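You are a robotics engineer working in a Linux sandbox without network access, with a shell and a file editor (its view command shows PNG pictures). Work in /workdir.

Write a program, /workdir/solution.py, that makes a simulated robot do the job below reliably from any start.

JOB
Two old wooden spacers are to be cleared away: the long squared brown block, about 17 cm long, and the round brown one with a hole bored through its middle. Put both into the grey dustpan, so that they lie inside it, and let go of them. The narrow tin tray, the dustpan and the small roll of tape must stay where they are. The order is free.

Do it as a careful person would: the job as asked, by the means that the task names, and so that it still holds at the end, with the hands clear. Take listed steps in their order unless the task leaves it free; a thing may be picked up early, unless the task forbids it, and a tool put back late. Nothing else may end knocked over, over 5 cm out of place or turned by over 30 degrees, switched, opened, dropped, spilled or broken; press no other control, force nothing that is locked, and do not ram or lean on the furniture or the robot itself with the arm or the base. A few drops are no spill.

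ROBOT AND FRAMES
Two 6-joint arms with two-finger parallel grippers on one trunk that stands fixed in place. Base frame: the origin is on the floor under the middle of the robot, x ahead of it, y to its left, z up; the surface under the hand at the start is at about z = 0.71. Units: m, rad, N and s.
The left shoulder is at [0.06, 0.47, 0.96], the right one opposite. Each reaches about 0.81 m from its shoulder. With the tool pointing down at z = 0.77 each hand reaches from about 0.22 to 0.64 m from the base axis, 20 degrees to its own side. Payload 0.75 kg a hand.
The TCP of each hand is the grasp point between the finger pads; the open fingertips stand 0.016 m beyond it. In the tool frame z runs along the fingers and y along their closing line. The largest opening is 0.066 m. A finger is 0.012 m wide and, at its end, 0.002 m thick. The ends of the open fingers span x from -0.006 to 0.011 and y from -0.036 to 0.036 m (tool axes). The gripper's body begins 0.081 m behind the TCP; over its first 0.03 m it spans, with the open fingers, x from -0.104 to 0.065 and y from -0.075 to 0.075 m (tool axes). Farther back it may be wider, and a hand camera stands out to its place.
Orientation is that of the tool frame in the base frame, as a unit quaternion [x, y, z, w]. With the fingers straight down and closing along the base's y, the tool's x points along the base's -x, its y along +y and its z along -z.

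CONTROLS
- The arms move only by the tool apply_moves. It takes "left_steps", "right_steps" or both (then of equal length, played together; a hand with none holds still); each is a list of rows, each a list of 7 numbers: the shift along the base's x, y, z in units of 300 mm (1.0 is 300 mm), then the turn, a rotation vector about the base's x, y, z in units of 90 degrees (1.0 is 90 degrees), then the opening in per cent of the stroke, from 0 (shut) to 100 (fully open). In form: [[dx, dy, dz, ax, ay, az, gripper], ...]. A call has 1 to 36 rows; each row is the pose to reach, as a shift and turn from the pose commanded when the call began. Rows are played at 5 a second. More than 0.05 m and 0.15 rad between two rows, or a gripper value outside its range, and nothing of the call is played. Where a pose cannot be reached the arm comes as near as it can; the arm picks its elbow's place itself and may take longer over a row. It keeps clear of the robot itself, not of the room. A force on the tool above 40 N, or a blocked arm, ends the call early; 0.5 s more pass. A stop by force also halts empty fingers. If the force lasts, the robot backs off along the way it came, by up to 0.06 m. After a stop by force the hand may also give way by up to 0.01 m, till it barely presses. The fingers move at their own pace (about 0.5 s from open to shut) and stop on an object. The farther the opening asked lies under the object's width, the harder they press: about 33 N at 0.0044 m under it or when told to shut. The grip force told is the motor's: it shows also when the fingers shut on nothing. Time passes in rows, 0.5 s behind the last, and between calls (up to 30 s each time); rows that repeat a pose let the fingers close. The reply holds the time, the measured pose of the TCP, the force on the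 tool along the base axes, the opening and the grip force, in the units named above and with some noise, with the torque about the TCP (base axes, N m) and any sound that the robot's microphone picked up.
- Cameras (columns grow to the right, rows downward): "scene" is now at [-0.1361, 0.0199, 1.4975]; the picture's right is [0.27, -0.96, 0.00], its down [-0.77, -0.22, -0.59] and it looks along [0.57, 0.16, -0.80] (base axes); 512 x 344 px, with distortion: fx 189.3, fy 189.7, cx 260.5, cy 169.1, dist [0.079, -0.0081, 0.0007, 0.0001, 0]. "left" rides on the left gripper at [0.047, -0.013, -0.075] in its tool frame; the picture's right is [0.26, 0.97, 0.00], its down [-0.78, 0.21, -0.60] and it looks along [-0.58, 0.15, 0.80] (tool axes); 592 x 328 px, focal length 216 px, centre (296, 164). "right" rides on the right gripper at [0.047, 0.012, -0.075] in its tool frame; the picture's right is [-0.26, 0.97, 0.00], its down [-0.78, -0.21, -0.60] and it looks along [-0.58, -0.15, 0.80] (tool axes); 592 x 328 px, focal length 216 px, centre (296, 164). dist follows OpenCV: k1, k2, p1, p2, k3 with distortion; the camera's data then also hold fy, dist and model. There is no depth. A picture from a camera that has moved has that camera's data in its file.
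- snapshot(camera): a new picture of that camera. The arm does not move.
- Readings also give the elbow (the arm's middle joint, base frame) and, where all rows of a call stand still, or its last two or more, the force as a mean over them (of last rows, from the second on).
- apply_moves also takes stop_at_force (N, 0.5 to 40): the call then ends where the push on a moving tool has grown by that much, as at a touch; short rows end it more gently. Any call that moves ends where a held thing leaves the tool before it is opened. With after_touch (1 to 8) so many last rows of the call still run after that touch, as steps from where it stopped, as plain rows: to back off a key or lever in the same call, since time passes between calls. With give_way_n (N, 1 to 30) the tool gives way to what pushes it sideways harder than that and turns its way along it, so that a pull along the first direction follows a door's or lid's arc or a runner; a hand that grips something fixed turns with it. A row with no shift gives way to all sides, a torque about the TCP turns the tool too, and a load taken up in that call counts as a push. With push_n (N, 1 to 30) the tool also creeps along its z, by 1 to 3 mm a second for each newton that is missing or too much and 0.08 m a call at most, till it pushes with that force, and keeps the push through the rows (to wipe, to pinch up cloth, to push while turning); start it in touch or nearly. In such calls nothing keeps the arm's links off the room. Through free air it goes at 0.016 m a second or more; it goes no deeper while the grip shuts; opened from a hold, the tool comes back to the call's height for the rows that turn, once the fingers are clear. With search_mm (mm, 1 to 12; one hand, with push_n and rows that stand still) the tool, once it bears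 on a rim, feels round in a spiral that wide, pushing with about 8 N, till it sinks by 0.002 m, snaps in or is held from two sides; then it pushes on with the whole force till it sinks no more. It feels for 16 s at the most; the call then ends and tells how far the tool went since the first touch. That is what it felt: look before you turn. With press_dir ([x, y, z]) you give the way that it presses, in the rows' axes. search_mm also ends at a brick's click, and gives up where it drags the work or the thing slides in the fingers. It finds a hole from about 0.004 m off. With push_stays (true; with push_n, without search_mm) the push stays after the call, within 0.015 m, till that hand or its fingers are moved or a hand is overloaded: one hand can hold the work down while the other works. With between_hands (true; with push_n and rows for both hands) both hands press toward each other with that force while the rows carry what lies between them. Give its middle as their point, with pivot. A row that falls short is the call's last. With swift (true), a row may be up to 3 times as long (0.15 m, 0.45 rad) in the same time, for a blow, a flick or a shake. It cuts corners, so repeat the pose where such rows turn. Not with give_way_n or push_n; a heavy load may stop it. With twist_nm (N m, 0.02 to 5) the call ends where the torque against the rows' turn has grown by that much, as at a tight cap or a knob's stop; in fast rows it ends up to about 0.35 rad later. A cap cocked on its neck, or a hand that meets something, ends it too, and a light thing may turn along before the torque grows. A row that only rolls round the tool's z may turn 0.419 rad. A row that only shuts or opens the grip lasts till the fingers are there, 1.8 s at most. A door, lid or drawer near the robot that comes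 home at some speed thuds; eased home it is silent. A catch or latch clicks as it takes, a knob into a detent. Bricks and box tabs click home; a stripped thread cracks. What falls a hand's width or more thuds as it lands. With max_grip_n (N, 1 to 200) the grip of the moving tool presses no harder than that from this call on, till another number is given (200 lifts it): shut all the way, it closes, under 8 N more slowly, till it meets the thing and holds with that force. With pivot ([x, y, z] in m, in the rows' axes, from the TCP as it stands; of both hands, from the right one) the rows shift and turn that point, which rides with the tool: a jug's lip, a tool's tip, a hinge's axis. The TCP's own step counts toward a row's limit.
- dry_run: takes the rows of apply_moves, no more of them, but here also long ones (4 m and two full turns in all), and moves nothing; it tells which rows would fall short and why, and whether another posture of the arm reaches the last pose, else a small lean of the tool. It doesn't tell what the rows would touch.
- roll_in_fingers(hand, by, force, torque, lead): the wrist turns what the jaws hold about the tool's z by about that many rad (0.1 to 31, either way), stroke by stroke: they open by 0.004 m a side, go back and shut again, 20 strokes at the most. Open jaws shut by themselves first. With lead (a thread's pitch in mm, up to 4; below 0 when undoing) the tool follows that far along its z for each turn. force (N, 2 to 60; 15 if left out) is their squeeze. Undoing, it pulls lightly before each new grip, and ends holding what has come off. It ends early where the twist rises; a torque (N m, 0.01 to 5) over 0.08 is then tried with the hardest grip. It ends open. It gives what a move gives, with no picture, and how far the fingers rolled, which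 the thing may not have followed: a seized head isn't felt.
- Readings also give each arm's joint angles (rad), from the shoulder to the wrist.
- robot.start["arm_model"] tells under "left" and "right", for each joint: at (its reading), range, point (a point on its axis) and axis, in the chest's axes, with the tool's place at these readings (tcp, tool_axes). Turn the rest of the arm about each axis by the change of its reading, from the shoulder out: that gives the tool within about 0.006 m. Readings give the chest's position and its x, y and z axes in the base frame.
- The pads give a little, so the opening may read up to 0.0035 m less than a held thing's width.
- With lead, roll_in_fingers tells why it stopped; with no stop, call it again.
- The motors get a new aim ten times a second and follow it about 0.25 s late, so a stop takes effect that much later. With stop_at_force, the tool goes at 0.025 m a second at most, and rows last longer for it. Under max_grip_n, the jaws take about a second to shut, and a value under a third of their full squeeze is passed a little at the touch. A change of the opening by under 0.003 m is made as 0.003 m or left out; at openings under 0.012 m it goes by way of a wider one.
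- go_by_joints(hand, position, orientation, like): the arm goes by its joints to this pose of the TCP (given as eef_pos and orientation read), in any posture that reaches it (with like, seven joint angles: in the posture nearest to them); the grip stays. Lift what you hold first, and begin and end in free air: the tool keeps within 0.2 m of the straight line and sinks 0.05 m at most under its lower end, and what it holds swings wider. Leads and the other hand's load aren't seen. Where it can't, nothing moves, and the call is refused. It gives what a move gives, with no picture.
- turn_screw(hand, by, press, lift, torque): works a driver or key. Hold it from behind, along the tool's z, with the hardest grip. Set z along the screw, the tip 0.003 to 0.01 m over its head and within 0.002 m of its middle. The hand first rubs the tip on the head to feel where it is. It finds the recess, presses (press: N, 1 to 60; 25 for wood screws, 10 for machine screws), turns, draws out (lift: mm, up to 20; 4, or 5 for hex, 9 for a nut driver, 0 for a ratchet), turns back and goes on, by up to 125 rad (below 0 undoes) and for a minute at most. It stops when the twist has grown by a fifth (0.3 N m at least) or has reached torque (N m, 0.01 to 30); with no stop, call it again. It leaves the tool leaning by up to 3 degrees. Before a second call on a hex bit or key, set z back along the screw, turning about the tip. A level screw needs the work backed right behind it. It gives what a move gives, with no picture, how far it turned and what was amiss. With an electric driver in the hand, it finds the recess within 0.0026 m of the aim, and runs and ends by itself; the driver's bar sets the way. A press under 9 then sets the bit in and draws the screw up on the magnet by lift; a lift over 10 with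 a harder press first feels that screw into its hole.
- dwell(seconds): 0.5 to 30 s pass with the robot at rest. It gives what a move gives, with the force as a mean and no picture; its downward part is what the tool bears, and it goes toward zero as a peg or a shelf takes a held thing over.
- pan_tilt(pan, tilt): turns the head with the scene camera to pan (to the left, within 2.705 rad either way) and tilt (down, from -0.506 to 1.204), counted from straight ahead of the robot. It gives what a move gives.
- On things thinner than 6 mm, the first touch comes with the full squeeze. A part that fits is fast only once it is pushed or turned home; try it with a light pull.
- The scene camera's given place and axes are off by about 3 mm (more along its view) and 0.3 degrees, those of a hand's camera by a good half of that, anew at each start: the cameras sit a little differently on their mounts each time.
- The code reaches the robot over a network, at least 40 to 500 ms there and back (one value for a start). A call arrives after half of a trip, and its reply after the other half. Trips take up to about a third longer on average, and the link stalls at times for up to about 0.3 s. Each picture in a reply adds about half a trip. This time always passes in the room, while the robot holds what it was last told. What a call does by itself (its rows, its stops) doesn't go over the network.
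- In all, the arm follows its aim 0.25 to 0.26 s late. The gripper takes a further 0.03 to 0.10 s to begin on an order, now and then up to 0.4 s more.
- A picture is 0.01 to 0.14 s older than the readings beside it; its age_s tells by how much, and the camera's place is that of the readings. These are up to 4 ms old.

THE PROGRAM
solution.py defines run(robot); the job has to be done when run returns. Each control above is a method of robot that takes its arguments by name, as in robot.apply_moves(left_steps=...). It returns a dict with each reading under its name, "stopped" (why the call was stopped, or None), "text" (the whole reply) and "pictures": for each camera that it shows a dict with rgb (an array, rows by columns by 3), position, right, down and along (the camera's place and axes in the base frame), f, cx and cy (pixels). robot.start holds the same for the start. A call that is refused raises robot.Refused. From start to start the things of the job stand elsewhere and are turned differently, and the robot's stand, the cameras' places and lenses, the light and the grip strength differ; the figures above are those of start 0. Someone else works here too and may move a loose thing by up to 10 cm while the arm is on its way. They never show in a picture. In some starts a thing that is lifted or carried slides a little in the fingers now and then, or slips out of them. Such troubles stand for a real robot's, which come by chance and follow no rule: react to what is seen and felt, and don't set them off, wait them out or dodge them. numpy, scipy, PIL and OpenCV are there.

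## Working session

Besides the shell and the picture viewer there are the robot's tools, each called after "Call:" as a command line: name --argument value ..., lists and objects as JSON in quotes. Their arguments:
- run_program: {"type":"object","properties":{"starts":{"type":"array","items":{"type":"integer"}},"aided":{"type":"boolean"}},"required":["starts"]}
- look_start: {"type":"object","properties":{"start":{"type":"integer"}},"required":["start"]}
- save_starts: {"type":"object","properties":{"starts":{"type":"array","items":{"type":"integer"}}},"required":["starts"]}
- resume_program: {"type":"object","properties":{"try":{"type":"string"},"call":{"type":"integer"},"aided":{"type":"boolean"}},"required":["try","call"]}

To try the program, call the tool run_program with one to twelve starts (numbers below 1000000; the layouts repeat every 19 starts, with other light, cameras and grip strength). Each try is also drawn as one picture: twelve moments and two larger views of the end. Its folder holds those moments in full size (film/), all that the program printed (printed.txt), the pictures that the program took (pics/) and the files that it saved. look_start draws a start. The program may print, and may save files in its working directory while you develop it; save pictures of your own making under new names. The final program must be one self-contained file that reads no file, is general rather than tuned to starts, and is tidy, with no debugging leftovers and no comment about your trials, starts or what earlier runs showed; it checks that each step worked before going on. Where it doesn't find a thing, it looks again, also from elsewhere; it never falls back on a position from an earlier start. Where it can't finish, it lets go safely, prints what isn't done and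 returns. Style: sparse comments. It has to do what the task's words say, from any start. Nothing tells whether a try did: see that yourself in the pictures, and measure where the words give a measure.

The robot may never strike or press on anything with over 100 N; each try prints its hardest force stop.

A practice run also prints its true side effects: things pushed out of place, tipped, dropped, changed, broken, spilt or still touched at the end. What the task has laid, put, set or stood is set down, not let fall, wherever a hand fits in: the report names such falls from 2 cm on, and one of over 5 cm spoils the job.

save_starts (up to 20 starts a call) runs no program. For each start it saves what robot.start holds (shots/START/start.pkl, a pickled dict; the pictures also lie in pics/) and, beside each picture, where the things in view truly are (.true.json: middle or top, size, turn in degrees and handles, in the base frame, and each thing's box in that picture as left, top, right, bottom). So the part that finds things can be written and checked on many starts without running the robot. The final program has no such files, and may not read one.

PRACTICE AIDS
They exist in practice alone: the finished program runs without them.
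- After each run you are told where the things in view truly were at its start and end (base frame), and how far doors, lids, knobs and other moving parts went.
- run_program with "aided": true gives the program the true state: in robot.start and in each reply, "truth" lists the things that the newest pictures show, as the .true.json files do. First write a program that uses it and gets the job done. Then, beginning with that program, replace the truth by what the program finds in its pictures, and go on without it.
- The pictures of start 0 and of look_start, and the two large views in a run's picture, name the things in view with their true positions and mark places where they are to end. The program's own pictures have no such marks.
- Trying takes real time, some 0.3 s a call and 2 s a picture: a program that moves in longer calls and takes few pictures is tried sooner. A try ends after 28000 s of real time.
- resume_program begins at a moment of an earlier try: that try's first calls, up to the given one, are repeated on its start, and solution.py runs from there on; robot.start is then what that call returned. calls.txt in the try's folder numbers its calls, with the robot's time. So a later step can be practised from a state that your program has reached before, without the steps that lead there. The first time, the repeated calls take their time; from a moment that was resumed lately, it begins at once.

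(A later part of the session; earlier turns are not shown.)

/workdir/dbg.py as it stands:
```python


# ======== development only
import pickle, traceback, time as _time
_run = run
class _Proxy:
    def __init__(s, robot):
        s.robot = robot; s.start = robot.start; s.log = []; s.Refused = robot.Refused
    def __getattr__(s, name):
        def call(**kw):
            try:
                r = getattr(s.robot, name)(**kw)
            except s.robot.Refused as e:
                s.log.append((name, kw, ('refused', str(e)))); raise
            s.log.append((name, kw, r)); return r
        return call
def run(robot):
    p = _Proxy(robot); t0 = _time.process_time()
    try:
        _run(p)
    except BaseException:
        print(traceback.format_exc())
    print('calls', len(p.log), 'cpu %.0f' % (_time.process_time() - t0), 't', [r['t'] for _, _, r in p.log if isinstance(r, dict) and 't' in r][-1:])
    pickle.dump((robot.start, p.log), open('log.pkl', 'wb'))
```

Call:
run_program --starts '[1,7,6,4,2]' --aided true

```text
start 1: the program ran to its end; ended at 286 s after 152 calls; force stops 1, the hardest at 40 N; side effects: none; picture: runs/019_start1/film.png
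truly, at the start (base frame, m): wood offcut middle [0.45, -0.418, 0.739], turned -90.0 degrees; dustpan middle [0.515, -0.127, 0.742], turned -174.0 degrees; bored wood wheel middle [0.331, 0.104, 0.74], turned 78.0 degrees; tin spares tray middle [0.45, -0.418, 0.73], turned 0.0 degrees; insulating tape roll middle [0.65, -0.498, 0.718], turned -90.0 degrees
truly, at the end (base frame, m): wood offcut middle [0.471, -0.202, 0.74], turned -89.0 degrees; dustpan middle [0.515, -0.127, 0.742], turned -174.0 degrees; bored wood wheel middle [0.467, -0.099, 0.744], turned 91.0 degrees; tin spares tray middle [0.45, -0.418, 0.73], turned 0.0 degrees
MESS block 0 0 0.04 [0.95, 0, 0]
MESSED [('offcut', [0.451, -0.405, 0.739], -87.0, 0), (' wheel', [0.331, 0.104, 0.74], 78.0, 0)]
the block left no room for a finger and was drawn off the tray's wall
the block left no room for a finger and was drawn off the tray's wall
the block left no room for a finger and was drawn off the tray's wall
Both lie in the dustpan.
calls 126 cpu 14 t [286.0]

start 7: the program ran to its end; ended at 348 s after 170 calls; force stops 0; side effects: none; picture: runs/019_start7/film.png
truly, at the start (base frame, m): wood offcut middle [0.45, -0.366, 0.739], turned -90.0 degrees; dustpan middle [0.506, -0.008, 0.742], turned 4.0 degrees; bored wood wheel middle [0.334, 0.313, 0.74], turned 35.0 degrees; tin spares tray middle [0.45, -0.366, 0.73], turned 0.0 degrees
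truly, at the end (base frame, m): wood offcut middle [0.447, -0.362, 0.731], turned -86.0 degrees; dustpan middle [0.506, -0.008, 0.742], turned 4.0 degrees; bored wood wheel middle [0.334, 0.313, 0.74], turned 35.0 degrees; tin spares tray middle [0.45, -0.366, 0.73], turned 0.0 degrees
MESS block 0 0.012 0.045 [0.9, 0, 0]
MESSED [('offcut', [0.446, -0.361, 0.731], -86.0, 90), (' wheel', [0.334, 0.313, 0.74], 35.0, 0)]
the block lies on its other side
the block left no room for a finger and was drawn off the tray's wall
the block left no room for a finger and was drawn off the tray's wall
the block left no room for a finger and was drawn off the tray's wall
the block left no room for a finger and was drawn off the tray's wall
the block left no room for a finger and was drawn off the tray's wall
the block left no room for a finger and was drawn off the tray's wall
the block left no room for a finger and was drawn off the tray's wall
Not done: not seen in the dustpan: block, wheel.
calls 143 cpu 26 t [347.2]

start 6: the program ran to its end; ended at 309 s after 176 calls; force stops 0; side effects: none; picture: runs/019_start6/film.png
truly, at the start (base frame, m): wood offcut middle [0.5, -0.273, 0.739], turned -90.0 degrees; dustpan middle [0.561, 0.08, 0.742], turned 174.0 degrees; bored wood wheel middle [0.581, 0.349, 0.74], turned -137.0 degrees; tin spares tray middle [0.5, -0.273, 0.73], turned 0.0 degrees
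truly, at the end (base frame, m): wood offcut middle [0.507, -0.279, 0.731], turned 97.0 degrees; dustpan middle [0.561, 0.08, 0.742], turned 174.0 degrees; bored wood wheel middle [0.581, 0.349, 0.74], turned -137.0 degrees; tin spares tray middle [0.5, -0.274, 0.73], turned 0.0 degrees
MESS block 0 0.02 0.045 [0, 0, 0.5]
MESSED [('offcut', [0.505, -0.281, 0.731], 94.0, 90), (' wheel', [0.581, 0.349, 0.74], -137.0, 0)]
the block lies on its other side
the block left no room for a finger and was drawn off the tray's wall
the block left no room for a finger and was drawn off the tray's wall
the block left no room for a finger and was drawn off the tray's wall
the block left no room for a finger and was drawn off the tray's wall
the block left no room for a finger and was drawn off the tray's wall
the block left no room for a finger and was drawn off the tray's wall
the block left no room for a finger and was drawn off the tray's wall
Not done: not seen in the dustpan: block, wheel.
calls 151 cpu 19 t [308.8]

start 4: the program ran to its end; ended at 261 s after 145 calls; force stops 0; side effects: none; picture: runs/019_start4/film.png
truly, at the start (base frame, m): wood offcut middle [0.45, -0.257, 0.739], turned -90.0 degrees; dustpan middle [0.418, 0.004, 0.742], turned -73.0 degrees; bored wood wheel middle [0.359, 0.373, 0.74], turned 133.0 degrees; tin spares tray middle [0.45, -0.257, 0.73], turned 0.0 degrees
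truly, at the end (base frame, m): wood offcut middle [0.361, -0.056, 0.733], turned -75.0 degrees; dustpan middle [0.419, 0.007, 0.742], turned -74.0 degrees; bored wood wheel middle [0.463, -0.029, 0.744], turned -147.0 degrees; tin spares tray middle [0.45, -0.255, 0.73], turned 0.0 degrees
MESS block 0 0.03 0.045 [0, 0, 0]
MESSED [('offcut', [0.441, -0.255, 0.731], -68.0, 90), (' wheel', [0.359, 0.373, 0.74], 133.0, 0)]
the block lies on its other side
the fingers did not get down to the block
the fingers did not get down to the block
the wheel is not where it was seen
Both lie in the dustpan.
calls 119 cpu 13 t [260.5]

start 2: the program ran to its end; ended at 208 s after 97 calls; force stops 0; side effects: none; picture: runs/019_start2/film.png
truly, at the start (base frame, m): wood offcut middle [0.45, -0.362, 0.739], turned -90.0 degrees; dustpan middle [0.519, -0.059, 0.742], turned 151.0 degrees; bored wood wheel middle [0.304, 0.239, 0.74], turned -157.0 degrees; tin spares tray middle [0.45, -0.362, 0.73], turned 0.0 degrees
truly, at the end (base frame, m): wood offcut middle [0.45, -0.083, 0.733], turned -29.0 degrees; dustpan middle [0.519, -0.059, 0.742], turned 151.0 degrees; bored wood wheel middle [0.486, 0.009, 0.744], turned 36.0 degrees; tin spares tray middle [0.45, -0.364, 0.73], turned 0.0 degrees
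MESS block 0 -0.015 0.04 [-0.6, 0, 0]
MESSED [('offcut', [0.46, -0.365, 0.731], -57.0, 90), (' wheel', [0.304, 0.239, 0.74], -157.0, 0)]
the block lies on its other side
Both lie in the dustpan.
calls 72 cpu 9 t [207.2]
```

```bash
cd /workdir && ls && wc -l src/*.py && cat build.sh && cat mess.sh && cat mess.py
```

```text
build.sh
creep.py
dbg.py
dev.py
ed.py
h1.pkl
h2.pkl
h3.pkl
l1.pkl
l2.pkl
lib.py
mess.py
mess.sh
o1.pkl
pics
replay.py
runs
s1.pkl
shots
slips.py
solution.py
src
src_v1
src_v2
start0
t1.py
t10.py
t11.py
t12.py
t13.py
t14.py
t15.py
t16.py
t17.py
t18.py
t19.py
t2.py
t3.py
t4.py
t5.py
t6.py
t7.py
t8.py
t9.py
tab.py
tt.py
  102 src/a_head.py
  290 src/b_vision.py
   36 src/c_arm.py
  242 src/d_plan.py
  171 src/e_move.py
  224 src/f_job.py
 1065 total
cat src/[a-z]_*.py > lib.py
cp lib.py solution.py
[ "$1" = final ] || cat dbg.py >> solution.py
sh build.sh; cat mess.py >> solution.py; echo "MESS = $1" >> solution.py


# ---- disturbance for testing: drops the first load in an awkward way
def _mess(robot):
    job = Job(robot); job.survey()
    kind, dx, dy, dz, spin = MESS[hash_start(robot) % len(MESS)] if isinstance(MESS, list) else MESS
    print('MESS', kind, dx, dy, dz, spin)
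    thing = job.things[kind]; hand = 'right' if kind == 'block' else 'left'; arm = job.arms[hand]
    grip = min(grips(thing.form), key=lambda g: g.cost)
    _, pose = plan_pick(hand, thing, grip, [job.pan]); thing = Thing(thing.form, pose)
    try:
        job.grasp(arm, thing, grip); arm.rise(UP, arm.pose.p[2] + 0.07)
        arm.nudge(arm.pose.moved([dx, dy, 0], spin)); arm.nudge(arm.pose.moved([0, 0, dz - 0.07]))
    except Trouble as t: print('mess', t)
    arm.let_go(0.066); arm.park(); job.arms['left'].park()
    r = robot.snapshot(camera='scene')
    print('MESSED', [(t['name'][-6:], np.round(t['centre'], 3).tolist(), t['yaw'], t['tilt']) for t in r['truth'] if 'wood' in t['name']])
    return robot.dwell(seconds=0.5)
def hash_start(robot):
    return int(abs(robot.start['left_eef_pos'][0]) * 1e4)
_run2 = run
def run(robot):
    r = _mess(robot)
    class P:
        Refused = robot.Refused; start = r
        def __getattr__(s, n): return getattr(robot, n)
    _run2(P())
```

```bash
cd /workdir && cat src/a_head.py src/b_vision.py
```

```text
"""Puts the long wooden block and the bored wooden wheel into the dustpan."""
import itertools
from dataclasses import dataclass, field, replace
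from operator import itemgetter

import cv2
import numpy as np
from scipy.spatial.transform import Rotation

BENCH = 0.71
UP = np.array([0.0, 0.0, 1.0])
HANDS = ("left", "right")

WHEEL_R, WHEEL_FACE_R, HOLE_R, WHEEL_H, WHEEL_BAND = 0.062, 0.055, 0.0216, 0.06, 0.043
BLOCK, TRAY = np.array([0.17, 0.035, 0.05]), np.array([0.27, 0.085, 0.04])

# The dustpan's frame: origin on the bench, x from the handle toward the lip.
PAN_BACK, PAN_KINK, PAN_LIP, PAN_WALL_END, PAN_FRONT = -0.043, 0.009, 0.126, 0.158, 0.1715
PAN_HALF, PAN_H, PAN_SHEET = 0.12, 0.048, 0.003
PAN_HANDLE, PAN_HANDLE_H = -0.1715, 0.064
SLOT_X, SLOT_Y = PAN_BACK + PAN_SHEET + BLOCK[0] / 2, 0.074

MAX_OPENING, FINGERTIP = 0.066, 0.016
FULL_REACH = 0.584
MAX_SKEW = 0.14
# The shoulder (N m, N m per rad): it starts to sink or rise at these moments, and reads more at a touch.
MOMENT_DOWN, MOMENT_UP, MOMENT_TOUCH, STIFFNESS = 0.5, -3.3, 3.8, 170.0
PARK, LOOKOUT = np.array([0.25, 0.52, 1.0]), np.array([0.3, 0.22, 1.0])
HEAD_POSES = ((0.0, 0.9), (0.4, 1.0), (-0.4, 1.0))
MAX_MOVES = 25
ROBOT_FRONT = 0.2
CARRY = 0.09
RELAY_COST, REDO_COST, MAX_COST = 2.0, 8.0, 25.0


def turn(vector):
    return Rotation.from_rotvec(vector).as_matrix()


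def rotvec(matrix):
    return Rotation.from_matrix(matrix).as_rotvec()


def dot(a, b):
    return (a * b).sum(-1)


def unit(v):
    return v / np.maximum(np.linalg.norm(v, axis=-1, keepdims=True), 1e-9)


def wrap(angle, period=2 * np.pi):
    return (angle + period / 2) % period - period / 2


def grid(*axes):
    return np.stack(np.meshgrid(*axes, indexing="ij"), -1).reshape(-1, len(axes))


def box(size):
    return grid(*[(-s / 2, s / 2) for s in size])


def circle(radius, z, count=48):
    a = np.arange(count) * 2 * np.pi / count
    return np.c_[radius * np.cos(a), radius * np.sin(a), np.full(count, z)]


@dataclass
class Pose:
    p: np.ndarray
    R: np.ndarray

    @staticmethod
    def level(x, y, z, yaw=0.0):
        return Pose(np.array([x, y, z], float), turn(UP * yaw))

    @property
    def yaw(self):
        return np.arctan2(self.R[1, 0], self.R[0, 0])

    def __call__(self, points):
        return np.asarray(points) @ self.R.T + self.p

    def __matmul__(self, other):
        return Pose(self(other.p), self.R @ other.R)

    def inv(self):
        return Pose(-self.R.T @ self.p, self.R.T)

    def moved(self, shift, spin=(0.0, 0.0, 0.0)):
        return Pose(self.p + shift, turn(spin) @ self.R)

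    def to(self, other):
        """The shift and the rotation vector that lead to the other pose."""
        return other.p - self.p, rotvec(other.R @ self.R.T)

    def steps_to(self, other, length, angle):
        shift, spin = self.to(other)
        count = 1 + int(max(np.linalg.norm(shift) / length, np.linalg.norm(spin) / angle))
        return [self.moved(shift * k / count, spin * k / count) for k in range(1, count + 1)]


# ---------------------------------------------------------------- seeing

@dataclass
class Shape:
    """A convex outline, and inner lines that are dark on their left as seen from above."""
    corners: np.ndarray
    cue: tuple
    lines: list = field(default_factory=list)


# A cue weighs the steps in warmth and in lightness that are met on leaving a thing.
WOOD_CUE, TIN_CUE, DARK_CUE = (-7.0, 0.0), (10.0, 0.8), (0.0, 3.5)
PAN_SHAPE = Shape(np.array([(x, y, z) for y in (-PAN_HALF, PAN_HALF) for x, z in (
    (PAN_BACK, 0), (PAN_BACK, PAN_H), (PAN_KINK, PAN_H), (PAN_WALL_END, 0.004), (PAN_FRONT, 0))]), TIN_CUE,
    [np.array([(PAN_LIP, 0.11, 0.005), (PAN_LIP, -0.11, 0.005)])])
TRAY_SHAPE = Shape(box(TRAY), TIN_CUE)


@dataclass
class Form:
    """A wooden thing in one of the ways it can lie, about its middle, and how the fingers take it."""
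    name: str
    size: np.ndarray
    shape: Shape
    face: np.ndarray
    skin: np.ndarray
    yaws: np.ndarray
    width: float
    opening: float
    depth: float
    reach: float

    def fits(self, opening):
        """Whether fingers that stand so hold this thing and nothing else."""
        return self.width - 0.005 < opening < self.width + (0.0012 if self.name == "block" else 0.009)


def block_form(width, height, opening, depth):
    size = np.array([BLOCK[0], width, height])
    face = grid(np.linspace(-0.07, 0.07, 9), np.array([-0.25, 0.25]) * width, [height / 2])
    skin = grid(np.linspace(-0.5, 0.5, 13), (-0.5, 0.5), (-0.4, 0.3)) * size
    return Form("block", size, Shape(box(size), WOOD_CUE), face, skin, np.radians(np.arange(0, 180, 12)),
                width, opening, depth, reach=0.58)


def wheel_form():
    rings = [circle(radius, side * height / 2) for side in (-1, 1)
             for radius, height in ((WHEEL_FACE_R, WHEEL_H), (WHEEL_R, WHEEL_BAND))]
    hole = circle(HOLE_R, WHEEL_H / 2, 32)[np.r_[:32, 0]]
    return Form("wheel", np.array([2 * WHEEL_R, 2 * WHEEL_R, WHEEL_H]), Shape(np.vstack(rings), WOOD_CUE, [hole]),
                circle(0.04, WHEEL_H / 2, 16), circle(WHEEL_R, -WHEEL_BAND / 2, 32), np.zeros(1),
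                width=0.043, opening=MAX_OPENING, depth=0.028, reach=0.572)


FORMS = {"block": [block_form(BLOCK[1], BLOCK[2], opening=0.052, depth=0.028),
                   block_form(BLOCK[2], BLOCK[1], opening=0.061, depth=0.019)],
         "wheel": [wheel_form()]}
LEANS = {"block": grid([0], (-0.28, 0.28), [0]), "wheel": circle(0.3, 0, 6)}


def finger_points(opening, side):
    """Corners of one finger in the tool frame."""
    sections = ((0.016, 0.006, 0.002), (-0.035, 0.021, 0.026), (-0.048, 0.03, 0.026), (-0.06, 0.025, 0.026))
    return np.array([(x, side * (opening / 2 + y), z) for z, half, thick in sections
                     for x in (-half, half) for y in (0, thick)])


class View:
    """A picture with its camera. Its channels: three of colour, warmth, lightness, validity."""

    def __init__(self, picture, scale=1.0):
        self.eye = np.array(picture["position"], float)
        self.axes = np.array([picture[k] for k in ("right", "down", "along")], float)
        self.focal = scale * np.array([picture["f"], picture.get("fy", picture["f"])])
        self.centre = scale * np.array([picture["cx"], picture["cy"]]) - 0.5
        self.dist = picture.get("dist")
        rgb = cv2.resize(picture["rgb"].astype(np.float32), None, fx=scale, fy=scale, interpolation=cv2.INTER_AREA)
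        self.rgb = cv2.GaussianBlur(rgb, (0, 0), 0.7)
        r, g, b = cv2.split(self.rgb)
        grey = (r + g + b) / 3
        self.colour = np.dstack([grey, 2 * (r - g), 2 * (g - b)])
        self.tone = np.dstack([np.log((r + 10) / (b + 10)), np.log(grey + 10), np.ones_like(grey)])

    def move(self, pose):
        self.eye, self.axes = pose(self.eye), self.axes @ pose.R.T

    def project(self, points):
        c = (points - self.eye) @ self.axes.T
        xy = c[..., :2] / np.maximum(c[..., 2:], 0.005)
        if self.dist is not None:
            k1, k2, p1, p2, k3 = self.dist
            x, y = xy[..., :1], xy[..., 1:]
            r2 = np.minimum(x * x + y * y, 4.0)
            xy = xy * (1 + r2 * (k1 + r2 * (k2 + r2 * k3)) + 2 * (p1 * y + p2 * x)) + r2 * [p2, p1]
        return xy * self.focal + self.centre

    def sample(self, uv):
        flat = np.clip(uv.reshape(-1, 2), -9, 9999).astype(np.float32)
        padded = np.resize(flat, (len(flat) // 1024 + 1, 1024, 2))
        values = np.dstack([cv2.remap(part, padded, None, cv2.INTER_LINEAR) for part in (self.colour, self.tone)])
        return values.reshape(-1, 6)[:len(flat)].reshape(uv.shape[:-1] + (6,))

    def at(self, points):
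        return self.sample(self.project(points))

    def hide(self, points, margin):
        hull = cv2.convexHull(np.clip(self.project(points), -9999, 9999).round().astype(np.int32))
        mask = np.zeros(self.tone.shape[:2], np.uint8)
        cv2.fillConvexPoly(mask, hull, 1)
        cv2.polylines(mask, [hull], True, 1, 2 * margin + 1)
        self.tone[mask > 0, 2] = 0

    def unhide(self):
        self.tone[..., 2] = 1


def outline(view, shape, pose, spacing=0.005):
    """Points of the shape's lines in its own frame, their outward normals in the picture, their cues."""
    order = cv2.convexHull(view.project(pose(shape.corners)).astype(np.float32),
                           clockwise=True, returnPoints=False)[:, 0]
    curves = [(shape.corners[np.r_[order, order[0]]], shape.cue)]
    if (view.eye - pose.p) @ pose.R[:, 2] > 0.05:
        curves += [(line, DARK_CUE) for line in shape.lines]
    points, tangents, cues = [], [], []
    for curve, cue in curves:
        for a, b in zip(curve, curve[1:]):
            count = max(1, round(np.linalg.norm(b - a) / spacing))
            points += [a + (b - a) * (k + 0.5) / count for k in range(count)]
            tangents += [unit(b - a)] * count
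            cues += [cue] * count
    points = np.array(points)
    along = unit(view.project(pose(points + 0.001 * np.array(tangents))) - view.project(pose(points)))
    return points, along[:, ::-1] * [-1, 1], np.array(cues)


def contrast(inner, outer, cues):
    """How well two sides of a line agree with its cue, from -1 to 1, and where both are visible."""
    seen = np.minimum(inner[..., 5], outer[..., 5]) > 0.99
    return np.clip(((outer - inner)[..., 3:5] * cues).sum(-1), -1, 1) * seen, seen


def find_edges(view, uv, normals, cues, span):
    """For each point: how far along its normal the edge lies, how clear it is, and whether it is in view."""
    k = np.arange(-span - 3, span + 4)
    profile = view.sample(uv[:, None] + k[:, None] * normals[:, None])
    step, seen = contrast(profile[:, :-6], profile[:, 6:], cues[:, None])
    slope = np.linalg.norm(profile[:, 4:-2, :3] - profile[:, 2:-4, :3], axis=-1)
    response = np.sqrt(slope) * np.maximum(step, 0) * np.exp(-0.5 * (k[3:-3] / span) ** 2)
    best = np.clip(response.argmax(1), 1, 2 * span - 1)
    rows = np.arange(len(uv))
    left, peak, right = (slope[rows, best + d] for d in (-1, 0, 1))
    fraction = np.clip(0.5 * (right - left) / np.maximum(2 * peak - left - right, 1e-3), -1, 1)
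    return best - span + fraction, np.maximum(step[rows, best], 0), seen[:, span]


@dataclass
class Fit:
    pose: Pose
    quality: float
    seen: float


def fit(view, shape, pose, slack, spans, prior=None, pivot=None, tolerance=1.5):
    """Moves the shape onto the picture's edges. slack: how far it may shift and turn about pivot from the prior."""
    prior, slack = prior or pose, np.array(slack, float)
    lever = Pose(np.zeros(3) if pivot is None else prior.inv()(pivot), np.eye(3))
    prior, state = prior @ lever, pose @ lever
    for span in spans:
        points, normals, cues = outline(view, shape, state @ lever.inv())
        points = points - lever.p
        uv = view.project(state(points))
        offsets, clarity, seen = find_edges(view, uv, normals, cues, span)
        goal = dot(uv, normals) + offsets
        scale = max(span / 3, tolerance * 0.7)
        for _ in range(4):
            miss, *nudged = (dot(view.project(state.moved(e[:3], e[3:])(points)), normals) - goal
                             for e in np.eye(7, 6, -1) * 1e-4)
            J = (np.array(nudged) - miss).T * 1e4
            weight = clarity * seen / (1 + (miss / scale) ** 2) / (2.5 * scale) ** 2
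            step = -np.linalg.solve(J.T * weight @ J + np.diag(slack ** -2),
                                    J.T @ (weight * miss) + np.concatenate(prior.to(state)) / slack ** 2)
            state = state.moved(step[:3], step[3:])
    good = seen & (clarity > 0.4) & (np.abs(miss) < tolerance)
    return Fit(state @ lever.inv(), good.sum() / max(seen.sum(), 1), seen.mean())


def best_shift(view, shape, pose, shifts, gap):
    """The shifted pose whose outline has the best contrast, gap pixels to either side."""
    points, normals, cues = outline(view, shape, pose, 0.008)
    uv = view.project(pose(points) + shifts[:, None])
    score, seen = contrast(view.sample(uv - gap * normals), view.sample(uv + gap * normals), cues)
    score = score.sum(1) / np.maximum(seen.sum(1), 0.4 * len(points))
    return score.max(), pose.moved(shifts[score.argmax()])


def evenness(view, form, pose):
    """The share of what lies just inside the outline that is as warm in colour as the top."""
    points, normals, _ = outline(view, replace(form.shape, lines=[]), pose)
    top, rim = view.at(pose(form.face)), view.sample(view.project(pose(points)) - 5 * normals)
    top, rim = (data[data[:, 5] > 0.99, 3] for data in (top, rim))
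    return np.mean(rim > np.median(top) - 0.35) if len(top) and len(rim) else 0.0


FLAT_SLACK = (0.03, 0.03, 1e-4, 1e-4, 1e-4, 0.2)


class TopView:
    """The work area as the head camera shows it from straight above."""
    CELL = 0.005
    XS, YS = np.arange(0.1, 0.95, CELL), np.arange(-0.8, 0.8, CELL)

    def __init__(self, view):
        self.view = view
        self.xy = grid(self.XS, self.YS).reshape(len(self.XS), len(self.YS), 2)
        self.ground = self.layer(BENCH)
        middle = (np.abs(self.xy - [0.45, 0.0]) < [0.17, 0.4]).all(-1) & (self.ground[..., 5] > 0.99)
        tones = self.ground[middle][:, 3:5]
        tones = tones[tones[:, 1] > np.percentile(tones[:, 1], 40)]
        self.warmth, self.light = np.percentile(tones[:, 0], 65), np.median(tones[:, 1])

    def layer(self, z):
        return self.view.at(np.dstack([self.xy, np.full(self.xy.shape[:2], z)]))

    def wood(self, data):
        return np.minimum(np.clip((data[..., 3] - self.warmth - 0.05) / 0.1, 0, 1),
                          np.clip((self.light - data[..., 4] - 0.15) / 0.15, 0, 1)) * data[..., 5]

    def mean_over(self, values, seen, yaw, start, end):
        """For each cell: the mean of what is seen of a strip across a dustpan that stands there."""
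        a = np.arange(-44, 45) * self.CELL
        x, y, _ = (grid(a, a, [0]) @ turn(UP * yaw)).T
        strip = (x > start) & (x < end) & (np.abs(y) < PAN_HALF - 0.01)
        sums = cv2.filter2D(np.dstack([values * seen, seen]).astype(np.float32), -1, strip.reshape(89, 89) / strip.sum())
        return sums[..., 0] / np.maximum(sums[..., 1], 0.3)

    def fit_pan(self, start):
        return fit(self.view, PAN_SHAPE, start, FLAT_SLACK, (5, 4, 3, 2, 2), tolerance=1.0)

    def find_pan(self, last=None):
        """The dustpan is cooler in colour than the bench and has a dark lip."""
        if last is not None and (found := self.fit_pan(last)).quality > 0.7 and found.seen > 0.2:
            return found
        ground = self.layer(BENCH)
        seen = (ground[..., 5] > 0.99) & (self.xy[..., 0] > ROBOT_FRONT + 0.03)
        dark = np.clip((self.light - ground[..., 4] - 0.25) / 0.3, 0, 1)
        cool = np.clip((self.warmth - ground[..., 3]) / 0.08, 0, 1)
        yaws = np.radians(np.arange(0, 360, 6))
        scores = np.array([
            self.mean_over(dark, seen, yaw, PAN_LIP + 0.006, PAN_FRONT - 0.006)
            - 0.5 * self.mean_over(dark, seen, yaw, PAN_LIP - 0.04, PAN_LIP - 0.006)
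            - 0.5 * self.mean_over(dark, seen, yaw, PAN_FRONT + 0.006, PAN_FRONT + 0.025)
            + self.mean_over(cool, seen, yaw, PAN_BACK, PAN_FRONT) for yaw in yaws])
        scores[:, (np.abs(self.xy - [0.5, 0.0]) > [0.25, 0.55]).any(-1)] = -1
        fits = [] if last is None else [(found.quality + 0.4, found)]
        for _ in range(6):
            k, i, j = np.unravel_index(scores.argmax(), scores.shape)
            found = self.fit_pan(Pose.level(*self.xy[i, j], BENCH, yaws[k]))
            fits.append((found.quality + 0.3 * scores[k, i, j], found))
            scores[np.arange(k - 3, k + 4) % len(yaws), max(i - 8, 0):i + 9, max(j - 8, 0):j + 9] = -1
        best = max(fits, key=lambda f: f[0] * (f[1].seen > 0.2))[1]
        return best if best.quality > 0.55 and best.seen > 0.2 else None

    def find_wood(self, form, hints):
        """The likeliest pose of a wooden thing. A hint is a place and how much it speaks for the thing."""
        woody = self.wood(self.layer(BENCH + 0.035))[::2, ::2] > 0.6
        cells = self.xy[::2, ::2][woody]
        cells = cells[(cells[:, 0] > 0.18) & (cells[:, 0] < 0.8)]
        tiles = np.floor(cells / 0.15)
        starts = []
        for tile in np.unique(tiles, axis=0):
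            spots = cells[(tiles == tile).all(1)]
            middle = spots.mean(0)
            shifts = np.pad(spots - middle, ((0, 0), (0, 1)))
            poses = [Pose.level(*middle, BENCH + form.size[2] / 2 + 0.002, yaw) for yaw in form.yaws]
            starts.append(max((best_shift(self.view, form.shape, pose, shifts, 2.5) for pose in poses), key=itemgetter(0)))
        fits = [(0.45, None)]
        for _, pose in sorted(starts, key=itemgetter(0))[-6:]:
            found = fit(self.view, form.shape, pose, FLAT_SLACK, (4, 3, 2, 2), tolerance=1.0)
            hint = sum(weight for place, weight in hints if np.linalg.norm(place - found.pose.p) < 0.05)
            fits.append((found.quality * self.wood(self.view.at(found.pose(form.face))).mean() + hint, found.pose))
        return max(fits, key=itemgetter(0))[1]

    def bare(self, radius):
        """Places with nothing but bench within the radius."""
        tone = cv2.GaussianBlur(self.ground[..., 3:], (0, 0), 1.0)
        plain = (np.abs(tone[..., 1] - self.light) < 0.35) & (np.abs(tone[..., 0] - self.warmth) < 0.12)
        room = cv2.distanceTransform((plain & (tone[..., 2] > 0.99)).astype(np.uint8), cv2.DIST_L2, 5)
        return self.xy[::2, ::2][room[::2, ::2] * self.CELL > radius]
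```

```bash
cd /workdir && cat src/c_arm.py src/d_plan.py
```

```text
# ---------------------------------------------------------------- the arms' geometry

UPPER_ARM, FOREARM, HAND_LENGTH = 0.306, 0.3, 0.2
SHOULDERS = {"left": np.array([0.06, 0.47, 0.96]), "right": np.array([0.06, -0.47, 0.96])}
DOWN = np.diag([-1.0, 1.0, -1.0])


def gripper_points(opening):
    """Points on the outside of the fingers, their rail and the cameras, in the tool frame."""
    z = np.array([0.016, 0.004, -0.008, -0.02, -0.035, -0.048])
    half = np.interp(-z, (-0.016, 0.035, 0.048), (0.006, 0.021, 0.03))
    outer = opening / 2 + np.interp(-z, (-0.016, 0.035), (0.002, 0.026))
    return np.vstack([np.c_[sx * half, sy * outer, z] for sx in (-1, 1) for sy in (-1, 1)]
                     + [grid((-0.02, 0.02), (-0.075, 0.075), [-0.078]), grid((0.05, 0.065), (-0.022, 0.022), [-0.074]),
                        grid((-0.075, -0.105), (-0.022, 0.022), [-0.095]), grid([-0.12], (-0.022, 0.022), [-0.115])])


def posture(hand, p, R):
    """The wrist's distance from the shoulder and the six joint angles, elbow up, for any number of tool poses."""
    fingers, closing = R[..., 2], R[..., 1]
    wrist = p - HAND_LENGTH * fingers - SHOULDERS[hand]
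    reach = np.linalg.norm(wrist, axis=-1)
    d = np.clip(reach, 0.05, UPPER_ARM + FOREARM)
    rise = np.arcsin(wrist[..., 2] / reach)
    upper = rise + np.arccos(np.clip((UPPER_ARM ** 2 + d * d - FOREARM ** 2) / (2 * UPPER_ARM * d), -1, 1))
    lower = rise - np.arccos(np.clip((FOREARM ** 2 + d * d - UPPER_ARM ** 2) / (2 * FOREARM * d), -1, 1))
    outward = unit(wrist * [1, 1, 0])
    forearm = outward * np.cos(lower)[..., None] + UP * np.sin(lower)[..., None]
    hinge, elbow_hinge = unit(np.cross(forearm, fingers)), np.cross(UP, outward)
    return reach, np.stack([
        np.arctan2(wrist[..., 1], wrist[..., 0]), upper, upper - lower,
        np.arctan2(dot(np.cross(elbow_hinge, hinge), forearm), dot(elbow_hinge, hinge)),
        np.arccos(np.clip(dot(forearm, fingers), -1, 1)),
        np.arctan2(dot(np.cross(hinge, closing), fingers), dot(hinge, closing))], -1)


def over(value, limit, scale):
    return (np.maximum(value - limit, 0) / scale) ** 2


def posture_cost(hand, p, R, limit):
    reach, q = posture(hand, p, R)
    twist, bend, roll = np.abs(q[..., 3]), q[..., 4], np.abs(q[..., 5])
    cost = (over(reach, limit - 0.045, 0.025) + over(reach, limit, 0.002) + over(0.26, reach, 0.04)
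            + over(0.7, bend, 0.3) + over(twist, 0.5, 0.8) + over(roll, 1.2, 2.0))
    nearest = (R[..., 0, :] @ gripper_points(MAX_OPENING).T).min(-1) + p[..., 0]
    allowed = (reach < limit + 0.012) & (bend > 0.25) & (bend < 2.05) & (roll < 2.85) & (nearest > ROBOT_FRONT)
    return np.where(allowed, cost, np.inf)


def route(hand, start, goal, load=np.zeros((0, 3))):
    """Poses from start to goal that turn the way the wrist can go and keep the load off the robot."""
    short = wrap(np.arctan2(*goal.R[1::-1, 1]) - np.arctan2(*start.R[1::-1, 1]))
    options = []
    for swing in (short, short - np.copysign(2 * np.pi, short)):
        rest = rotvec(turn(-UP * swing) @ goal.R @ start.R.T)
        count = 2 + int(max(np.linalg.norm(goal.p - start.p) / 0.024, (abs(swing) + np.linalg.norm(rest)) / 0.085))
        t = np.linspace(0, 1, count + 1)[:, None]
        t = t * t * (3 - 2 * t)
        R = turn(t * UP * swing) @ turn(t * rest) @ start.R
        sway = R[:, :, 2] - (1 - t) * start.R[:, 2] - t * goal.R[:, 2]
        p = (1 - t) * start.p + t * goal.p + HAND_LENGTH * sway * [1, 1, 0]
        nearest = (R[:, 0] @ np.r_[gripper_points(MAX_OPENING), load].T).min(1) + p[:, 0]
        p[:, 0] += np.maximum(min(ROBOT_FRONT, nearest[0], nearest[-1]) - nearest, 0)
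        jump = np.abs(np.diff(posture(hand, p, R)[1][:, 5])).max()
        options.append((jump > np.pi, [Pose(*pose) for pose in zip(p[1:], R[1:])]))
    return min(options, key=itemgetter(0))[1]


# ---------------------------------------------------------------- planning

@dataclass
class Thing:
    form: Form
    pose: Pose

    @property
    def corners(self):
        return self.pose(self.form.shape.corners)

    def distance(self, points):
        q = np.abs(self.pose.inv()(points))
        if self.form.name == "wheel":
            return np.maximum(np.hypot(q[..., 0], q[..., 1]) - WHEEL_R, q[..., 2] - WHEEL_H / 2)
        return (q - self.form.size / 2).max(-1)


@dataclass
class Pan:
    pose: Pose

    def distance(self, points):
        x, y, z = np.moveaxis(self.pose.inv()(points), -1, 0)
        y = np.abs(y)
        height = np.interp(x, (PAN_KINK, PAN_WALL_END), (PAN_H, 0.004))
        side = np.max([y - PAN_HALF, PAN_HALF - PAN_SHEET - y, PAN_BACK - x, x - PAN_WALL_END, z - height], 0)
        back = np.max([y - PAN_HALF, PAN_BACK - x, x - PAN_BACK - PAN_SHEET, z - PAN_H], 0)
        handle = np.max([y - 0.013, PAN_HANDLE - x, x - PAN_BACK, z - PAN_HANDLE_H], 0)
        return np.min([side, back, handle], 0)

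    def outside(self, point):
        """How far a point is beyond the dustpan's outline, seen from above."""
        return (np.abs(self.pose.inv()(point)[..., :2] - [(PAN_BACK + PAN_FRONT) / 2, 0])
                - [(PAN_FRONT - PAN_BACK) / 2, PAN_HALF]).max(-1)

    def hide_near_walls(self, view):
        corners, eye = PAN_SHAPE.corners, self.pose.inv()(view.eye)
        for outward, at in (([-1, 0, 0], -PAN_BACK), ([0, 1, 0], PAN_HALF), ([0, -1, 0], PAN_HALF)):
            if eye @ outward > at:
                view.hide(self.pose(corners[np.isclose(corners @ outward, at)]), 0)

    def holds(self, thing):
        x, y, _ = self.pose.inv()(thing.corners).T
        return x.min() > PAN_BACK - 0.008 and x.max() < PAN_LIP + 0.027 and np.abs(y).max() < PAN_HALF + 0.004


@dataclass
class Grip:
    """The tool in the frame of the thing."""
    tool: Pose
    cost: float


def grips(form):
    wheel = form.name == "wheel"
    found = []
    for degrees in range(-24, 25, 6) if wheel else range(-30, 31, 10):
        tilt = np.radians(degrees)
        R = turn([0, -tilt, 0]) @ DOWN
        depth = form.depth - (0.004 * abs(degrees) / 24 if wheel else 0)
        for offset in (-0.04, 0.04) if wheel else (-0.02, -0.01, 0.0, 0.01, 0.02):
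            x, y = (1.09 * depth * np.tan(tilt), offset) if wheel else (offset + 0.4 * depth * np.tan(tilt), 0)
            tool = Pose(np.array([x, y, form.size[2] / 2 - depth]) - FINGERTIP * R[:, 2], R)
            cost = (degrees / 17) ** 2 if wheel else (degrees / 25) ** 2 + (offset / 0.022) ** 2
            found.append(Grip(tool, cost))
    return found


def risk(obstacles, points):
    gap = np.min([obstacle.distance(points).min(-1) for obstacle in obstacles], 0)
    return np.where(gap > -0.002, 10 * np.exp(-gap / 0.005), np.inf)


def carried(p, R, points):
    return p[:, None] + points @ R.transpose(0, 2, 1)


def turns(form):
    return np.radians(np.arange(0, 360, 10 if form.name == "wheel" else 180))


def plan_pick(hand, thing, grip, obstacles):
    """The cheapest way of laying the grip on the thing: its cost, and the thing's pose turned to suit."""
    R = thing.pose.R @ turn(turns(thing.form)[:, None] * UP)
    p, tool_R = thing.pose.p + R @ grip.tool.p, R @ grip.tool.R
    cost = np.max([posture_cost(hand, p + shift, tool_R, FULL_REACH)
                   for shift in (0, UP * CARRY, -0.07 * tool_R[..., 2])], 0)
    cost += np.minimum(risk(obstacles, carried(p, tool_R, gripper_points(thing.form.opening))), 20)
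    return cost.min(), Pose(thing.pose.p, R[cost.argmin()])


class Spots:
    """Places for a thing in a frame on the bench, each in every turn, level or leaning for reach."""

    def __init__(self, form, frame, places, obstacles, in_pan):
        self.form, self.frame, self.obstacles, self.in_pan = form, frame, obstacles, in_pan
        self.slide = frame.R[:, 0] * (0.026 if in_pan and form.name == "block" else 0.0)
        self.floor = BENCH + (PAN_SHEET if in_pan else 0.0)
        p = frame(np.c_[places[:, :2], np.full(len(places), form.size[2] / 2 + PAN_SHEET)])
        R = frame.R @ turn(places[:, 2:] * UP)
        cost = risk(obstacles, carried(p + self.slide, R, form.skin))
        if in_pan:
            cost += over(frame.inv()(carried(p, R, form.skin))[..., 0].max(1), PAN_LIP - 0.015, 0.02)
        keep = np.isfinite(cost)
        spins = turn(turns(form)[:, None] * UP)
        self.p, self.cost = np.repeat(p[keep], len(spins), 0), np.repeat(cost[keep], len(spins))
        self.R = (R[keep, None] @ spins).reshape(-1, 3, 3)
        self.leaning = {hand: self.lean(hand) for hand in HANDS}

    def lean(self, hand):
        axes = [unit(np.cross(self.p - SHOULDERS[hand], UP))]
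        if self.form.name == "block":
            axes.append(self.R[..., 0] * np.sign(dot(self.R[..., 0], axes[0]))[:, None])
        leans = [(axes[0], 0)] + list(itertools.product(axes, (4, 8, 12, 16)))
        R = np.concatenate([turn(axis * np.radians(degrees)) @ self.R for axis, degrees in leans])
        height = (R[:, 2] @ self.form.shape.corners.T).max(1)
        p = np.c_[np.tile(self.p[:, :2], (len(leans), 1)), self.floor + height]
        cost = np.concatenate([self.cost + (degrees / 9) ** 2 for _, degrees in leans])
        return p, R, cost + over(height, self.form.size[2] / 2, 0.012)

    def best(self, hand, grip, near=None):
        """The cheapest place for a thing held so: its cost and the thing's pose there."""
        p, R, cost = self.leaning[hand]
        tool_p, tool_R = p + R @ grip.tool.p, R @ grip.tool.R
        cost = cost + np.max([posture_cost(hand, tool_p + shift, tool_R, self.form.reach)
                              for shift in (0, self.slide, self.slide + UP * CARRY)], 0)
        if near is not None:
            cost += 0.5 * (3 - dot(tool_R, near.R).sum(-1))
        good = np.argsort(cost)[:400]
        gripper = carried(tool_p[good], tool_R[good], gripper_points(self.form.opening))
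        cost = cost[good] + risk(self.obstacles, gripper)
        if not np.isfinite(cost).any():
            return np.inf, None
        return cost.min(), Pose(p[good[cost.argmin()]], R[good[cost.argmin()]])


def pan_spots(form, pan, others, side):
    if form.name == "wheel":
        places = grid(np.arange(0.03, 0.08, 0.007), np.arange(-0.042, 0.043, 0.006), [0])
    else:
        ys = SLOT_Y + np.array([0.0, 0.006]) - (form.width - BLOCK[1]) / 3
        places = grid([SLOT_X], side * ys, np.radians([-5, 0, 5]))
    return Spots(form, pan.pose, places, [pan] + others, True)


@dataclass
class Move:
    cost: float
    hand: str = None
    thing: Thing = None
    grip: Grip = None
    spots: Spots = None
    goal: Pose = None


def plan_move(thing, spots, hands=HANDS):
    best = Move(np.inf)
    for hand, grip in itertools.product(hands, sorted(grips(thing.form), key=lambda g: g.cost)):
        cost, pose = plan_pick(hand, thing, grip, spots.obstacles)
        if cost + grip.cost < best.cost:
            more, goal = spots.best(hand, grip)
            if cost + grip.cost + more < best.cost:
                best = Move(cost + grip.cost + more, hand, Thing(thing.form, pose), grip, spots, goal)
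    return best


def plan_delivery(thing, spots, bare):
    """The next move of a thing: into the pan, or to where the other hand can take it on."""
    best = plan_move(thing, spots)
    if best.cost < RELAY_COST or not len(bare):
        return best
    farthest = np.max([np.linalg.norm(bare - s[:2], axis=1) for s in SHOULDERS.values()], 0)
    p = np.c_[bare, np.full(len(bare), BENCH + 0.003)]
    inside = Pan(spots.frame).outside(p) < 0.08
    room = np.min([obstacle.distance(p) for obstacle in spots.obstacles], 0) - thing.form.size[0] / 2
    cost = np.where(inside | (room < 0.02), np.inf, over(farthest, 0.5, 0.04) + over(0.05, room, 0.025))
    if np.isinf(cost.min()):
        return best
    places = grid(*bare[cost.argmin(), :, None], thing.form.yaws)
    halfway = Spots(thing.form, Pose.level(0, 0, BENCH), places, spots.obstacles, False)
    for giver, taker in (HANDS, HANDS[::-1]):
        first = plan_move(thing, halfway, [giver])
        if first.cost + RELAY_COST < best.cost:
            second = plan_move(Thing(thing.form, Pose.level(*first.goal.p, first.goal.yaw)), spots, [taker])
            if first.cost + second.cost + RELAY_COST < best.cost:
                best = replace(first, cost=first.cost + second.cost + RELAY_COST)
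    return best


def plan_next(pan, block, wheel, bare):
    """The block belongs along a side wall and the wheel beside it. By choice the block goes in first."""
    def deliver(thing, others, side=0):
        return plan_delivery(thing, pan_spots(thing.form, pan, others, side), bare)

    options = []
    if pan.holds(block):
        move = deliver(wheel, [block])
        if move.cost < REDO_COST:
            return move
        options.append((move.cost - REDO_COST, move))
    for side in (-1, 1):
        slot = Thing(block.form, pan.pose @ Pose.level(SLOT_X, side * SLOT_Y, block.form.size[2] / 2))
        first, second = deliver(block, [wheel], side), deliver(wheel, [slot] if pan.holds(block) else [slot, block])
        options.append((first.cost + (0 if pan.holds(wheel) else min(second.cost, MAX_COST)), first))
        if not pan.holds(block) and (not pan.holds(wheel) or abs(pan.pose.inv()(wheel.pose.p)[1]) < 0.02):
            options.append((second.cost + MAX_COST, second))
    return min(options, key=itemgetter(0))[1]
```

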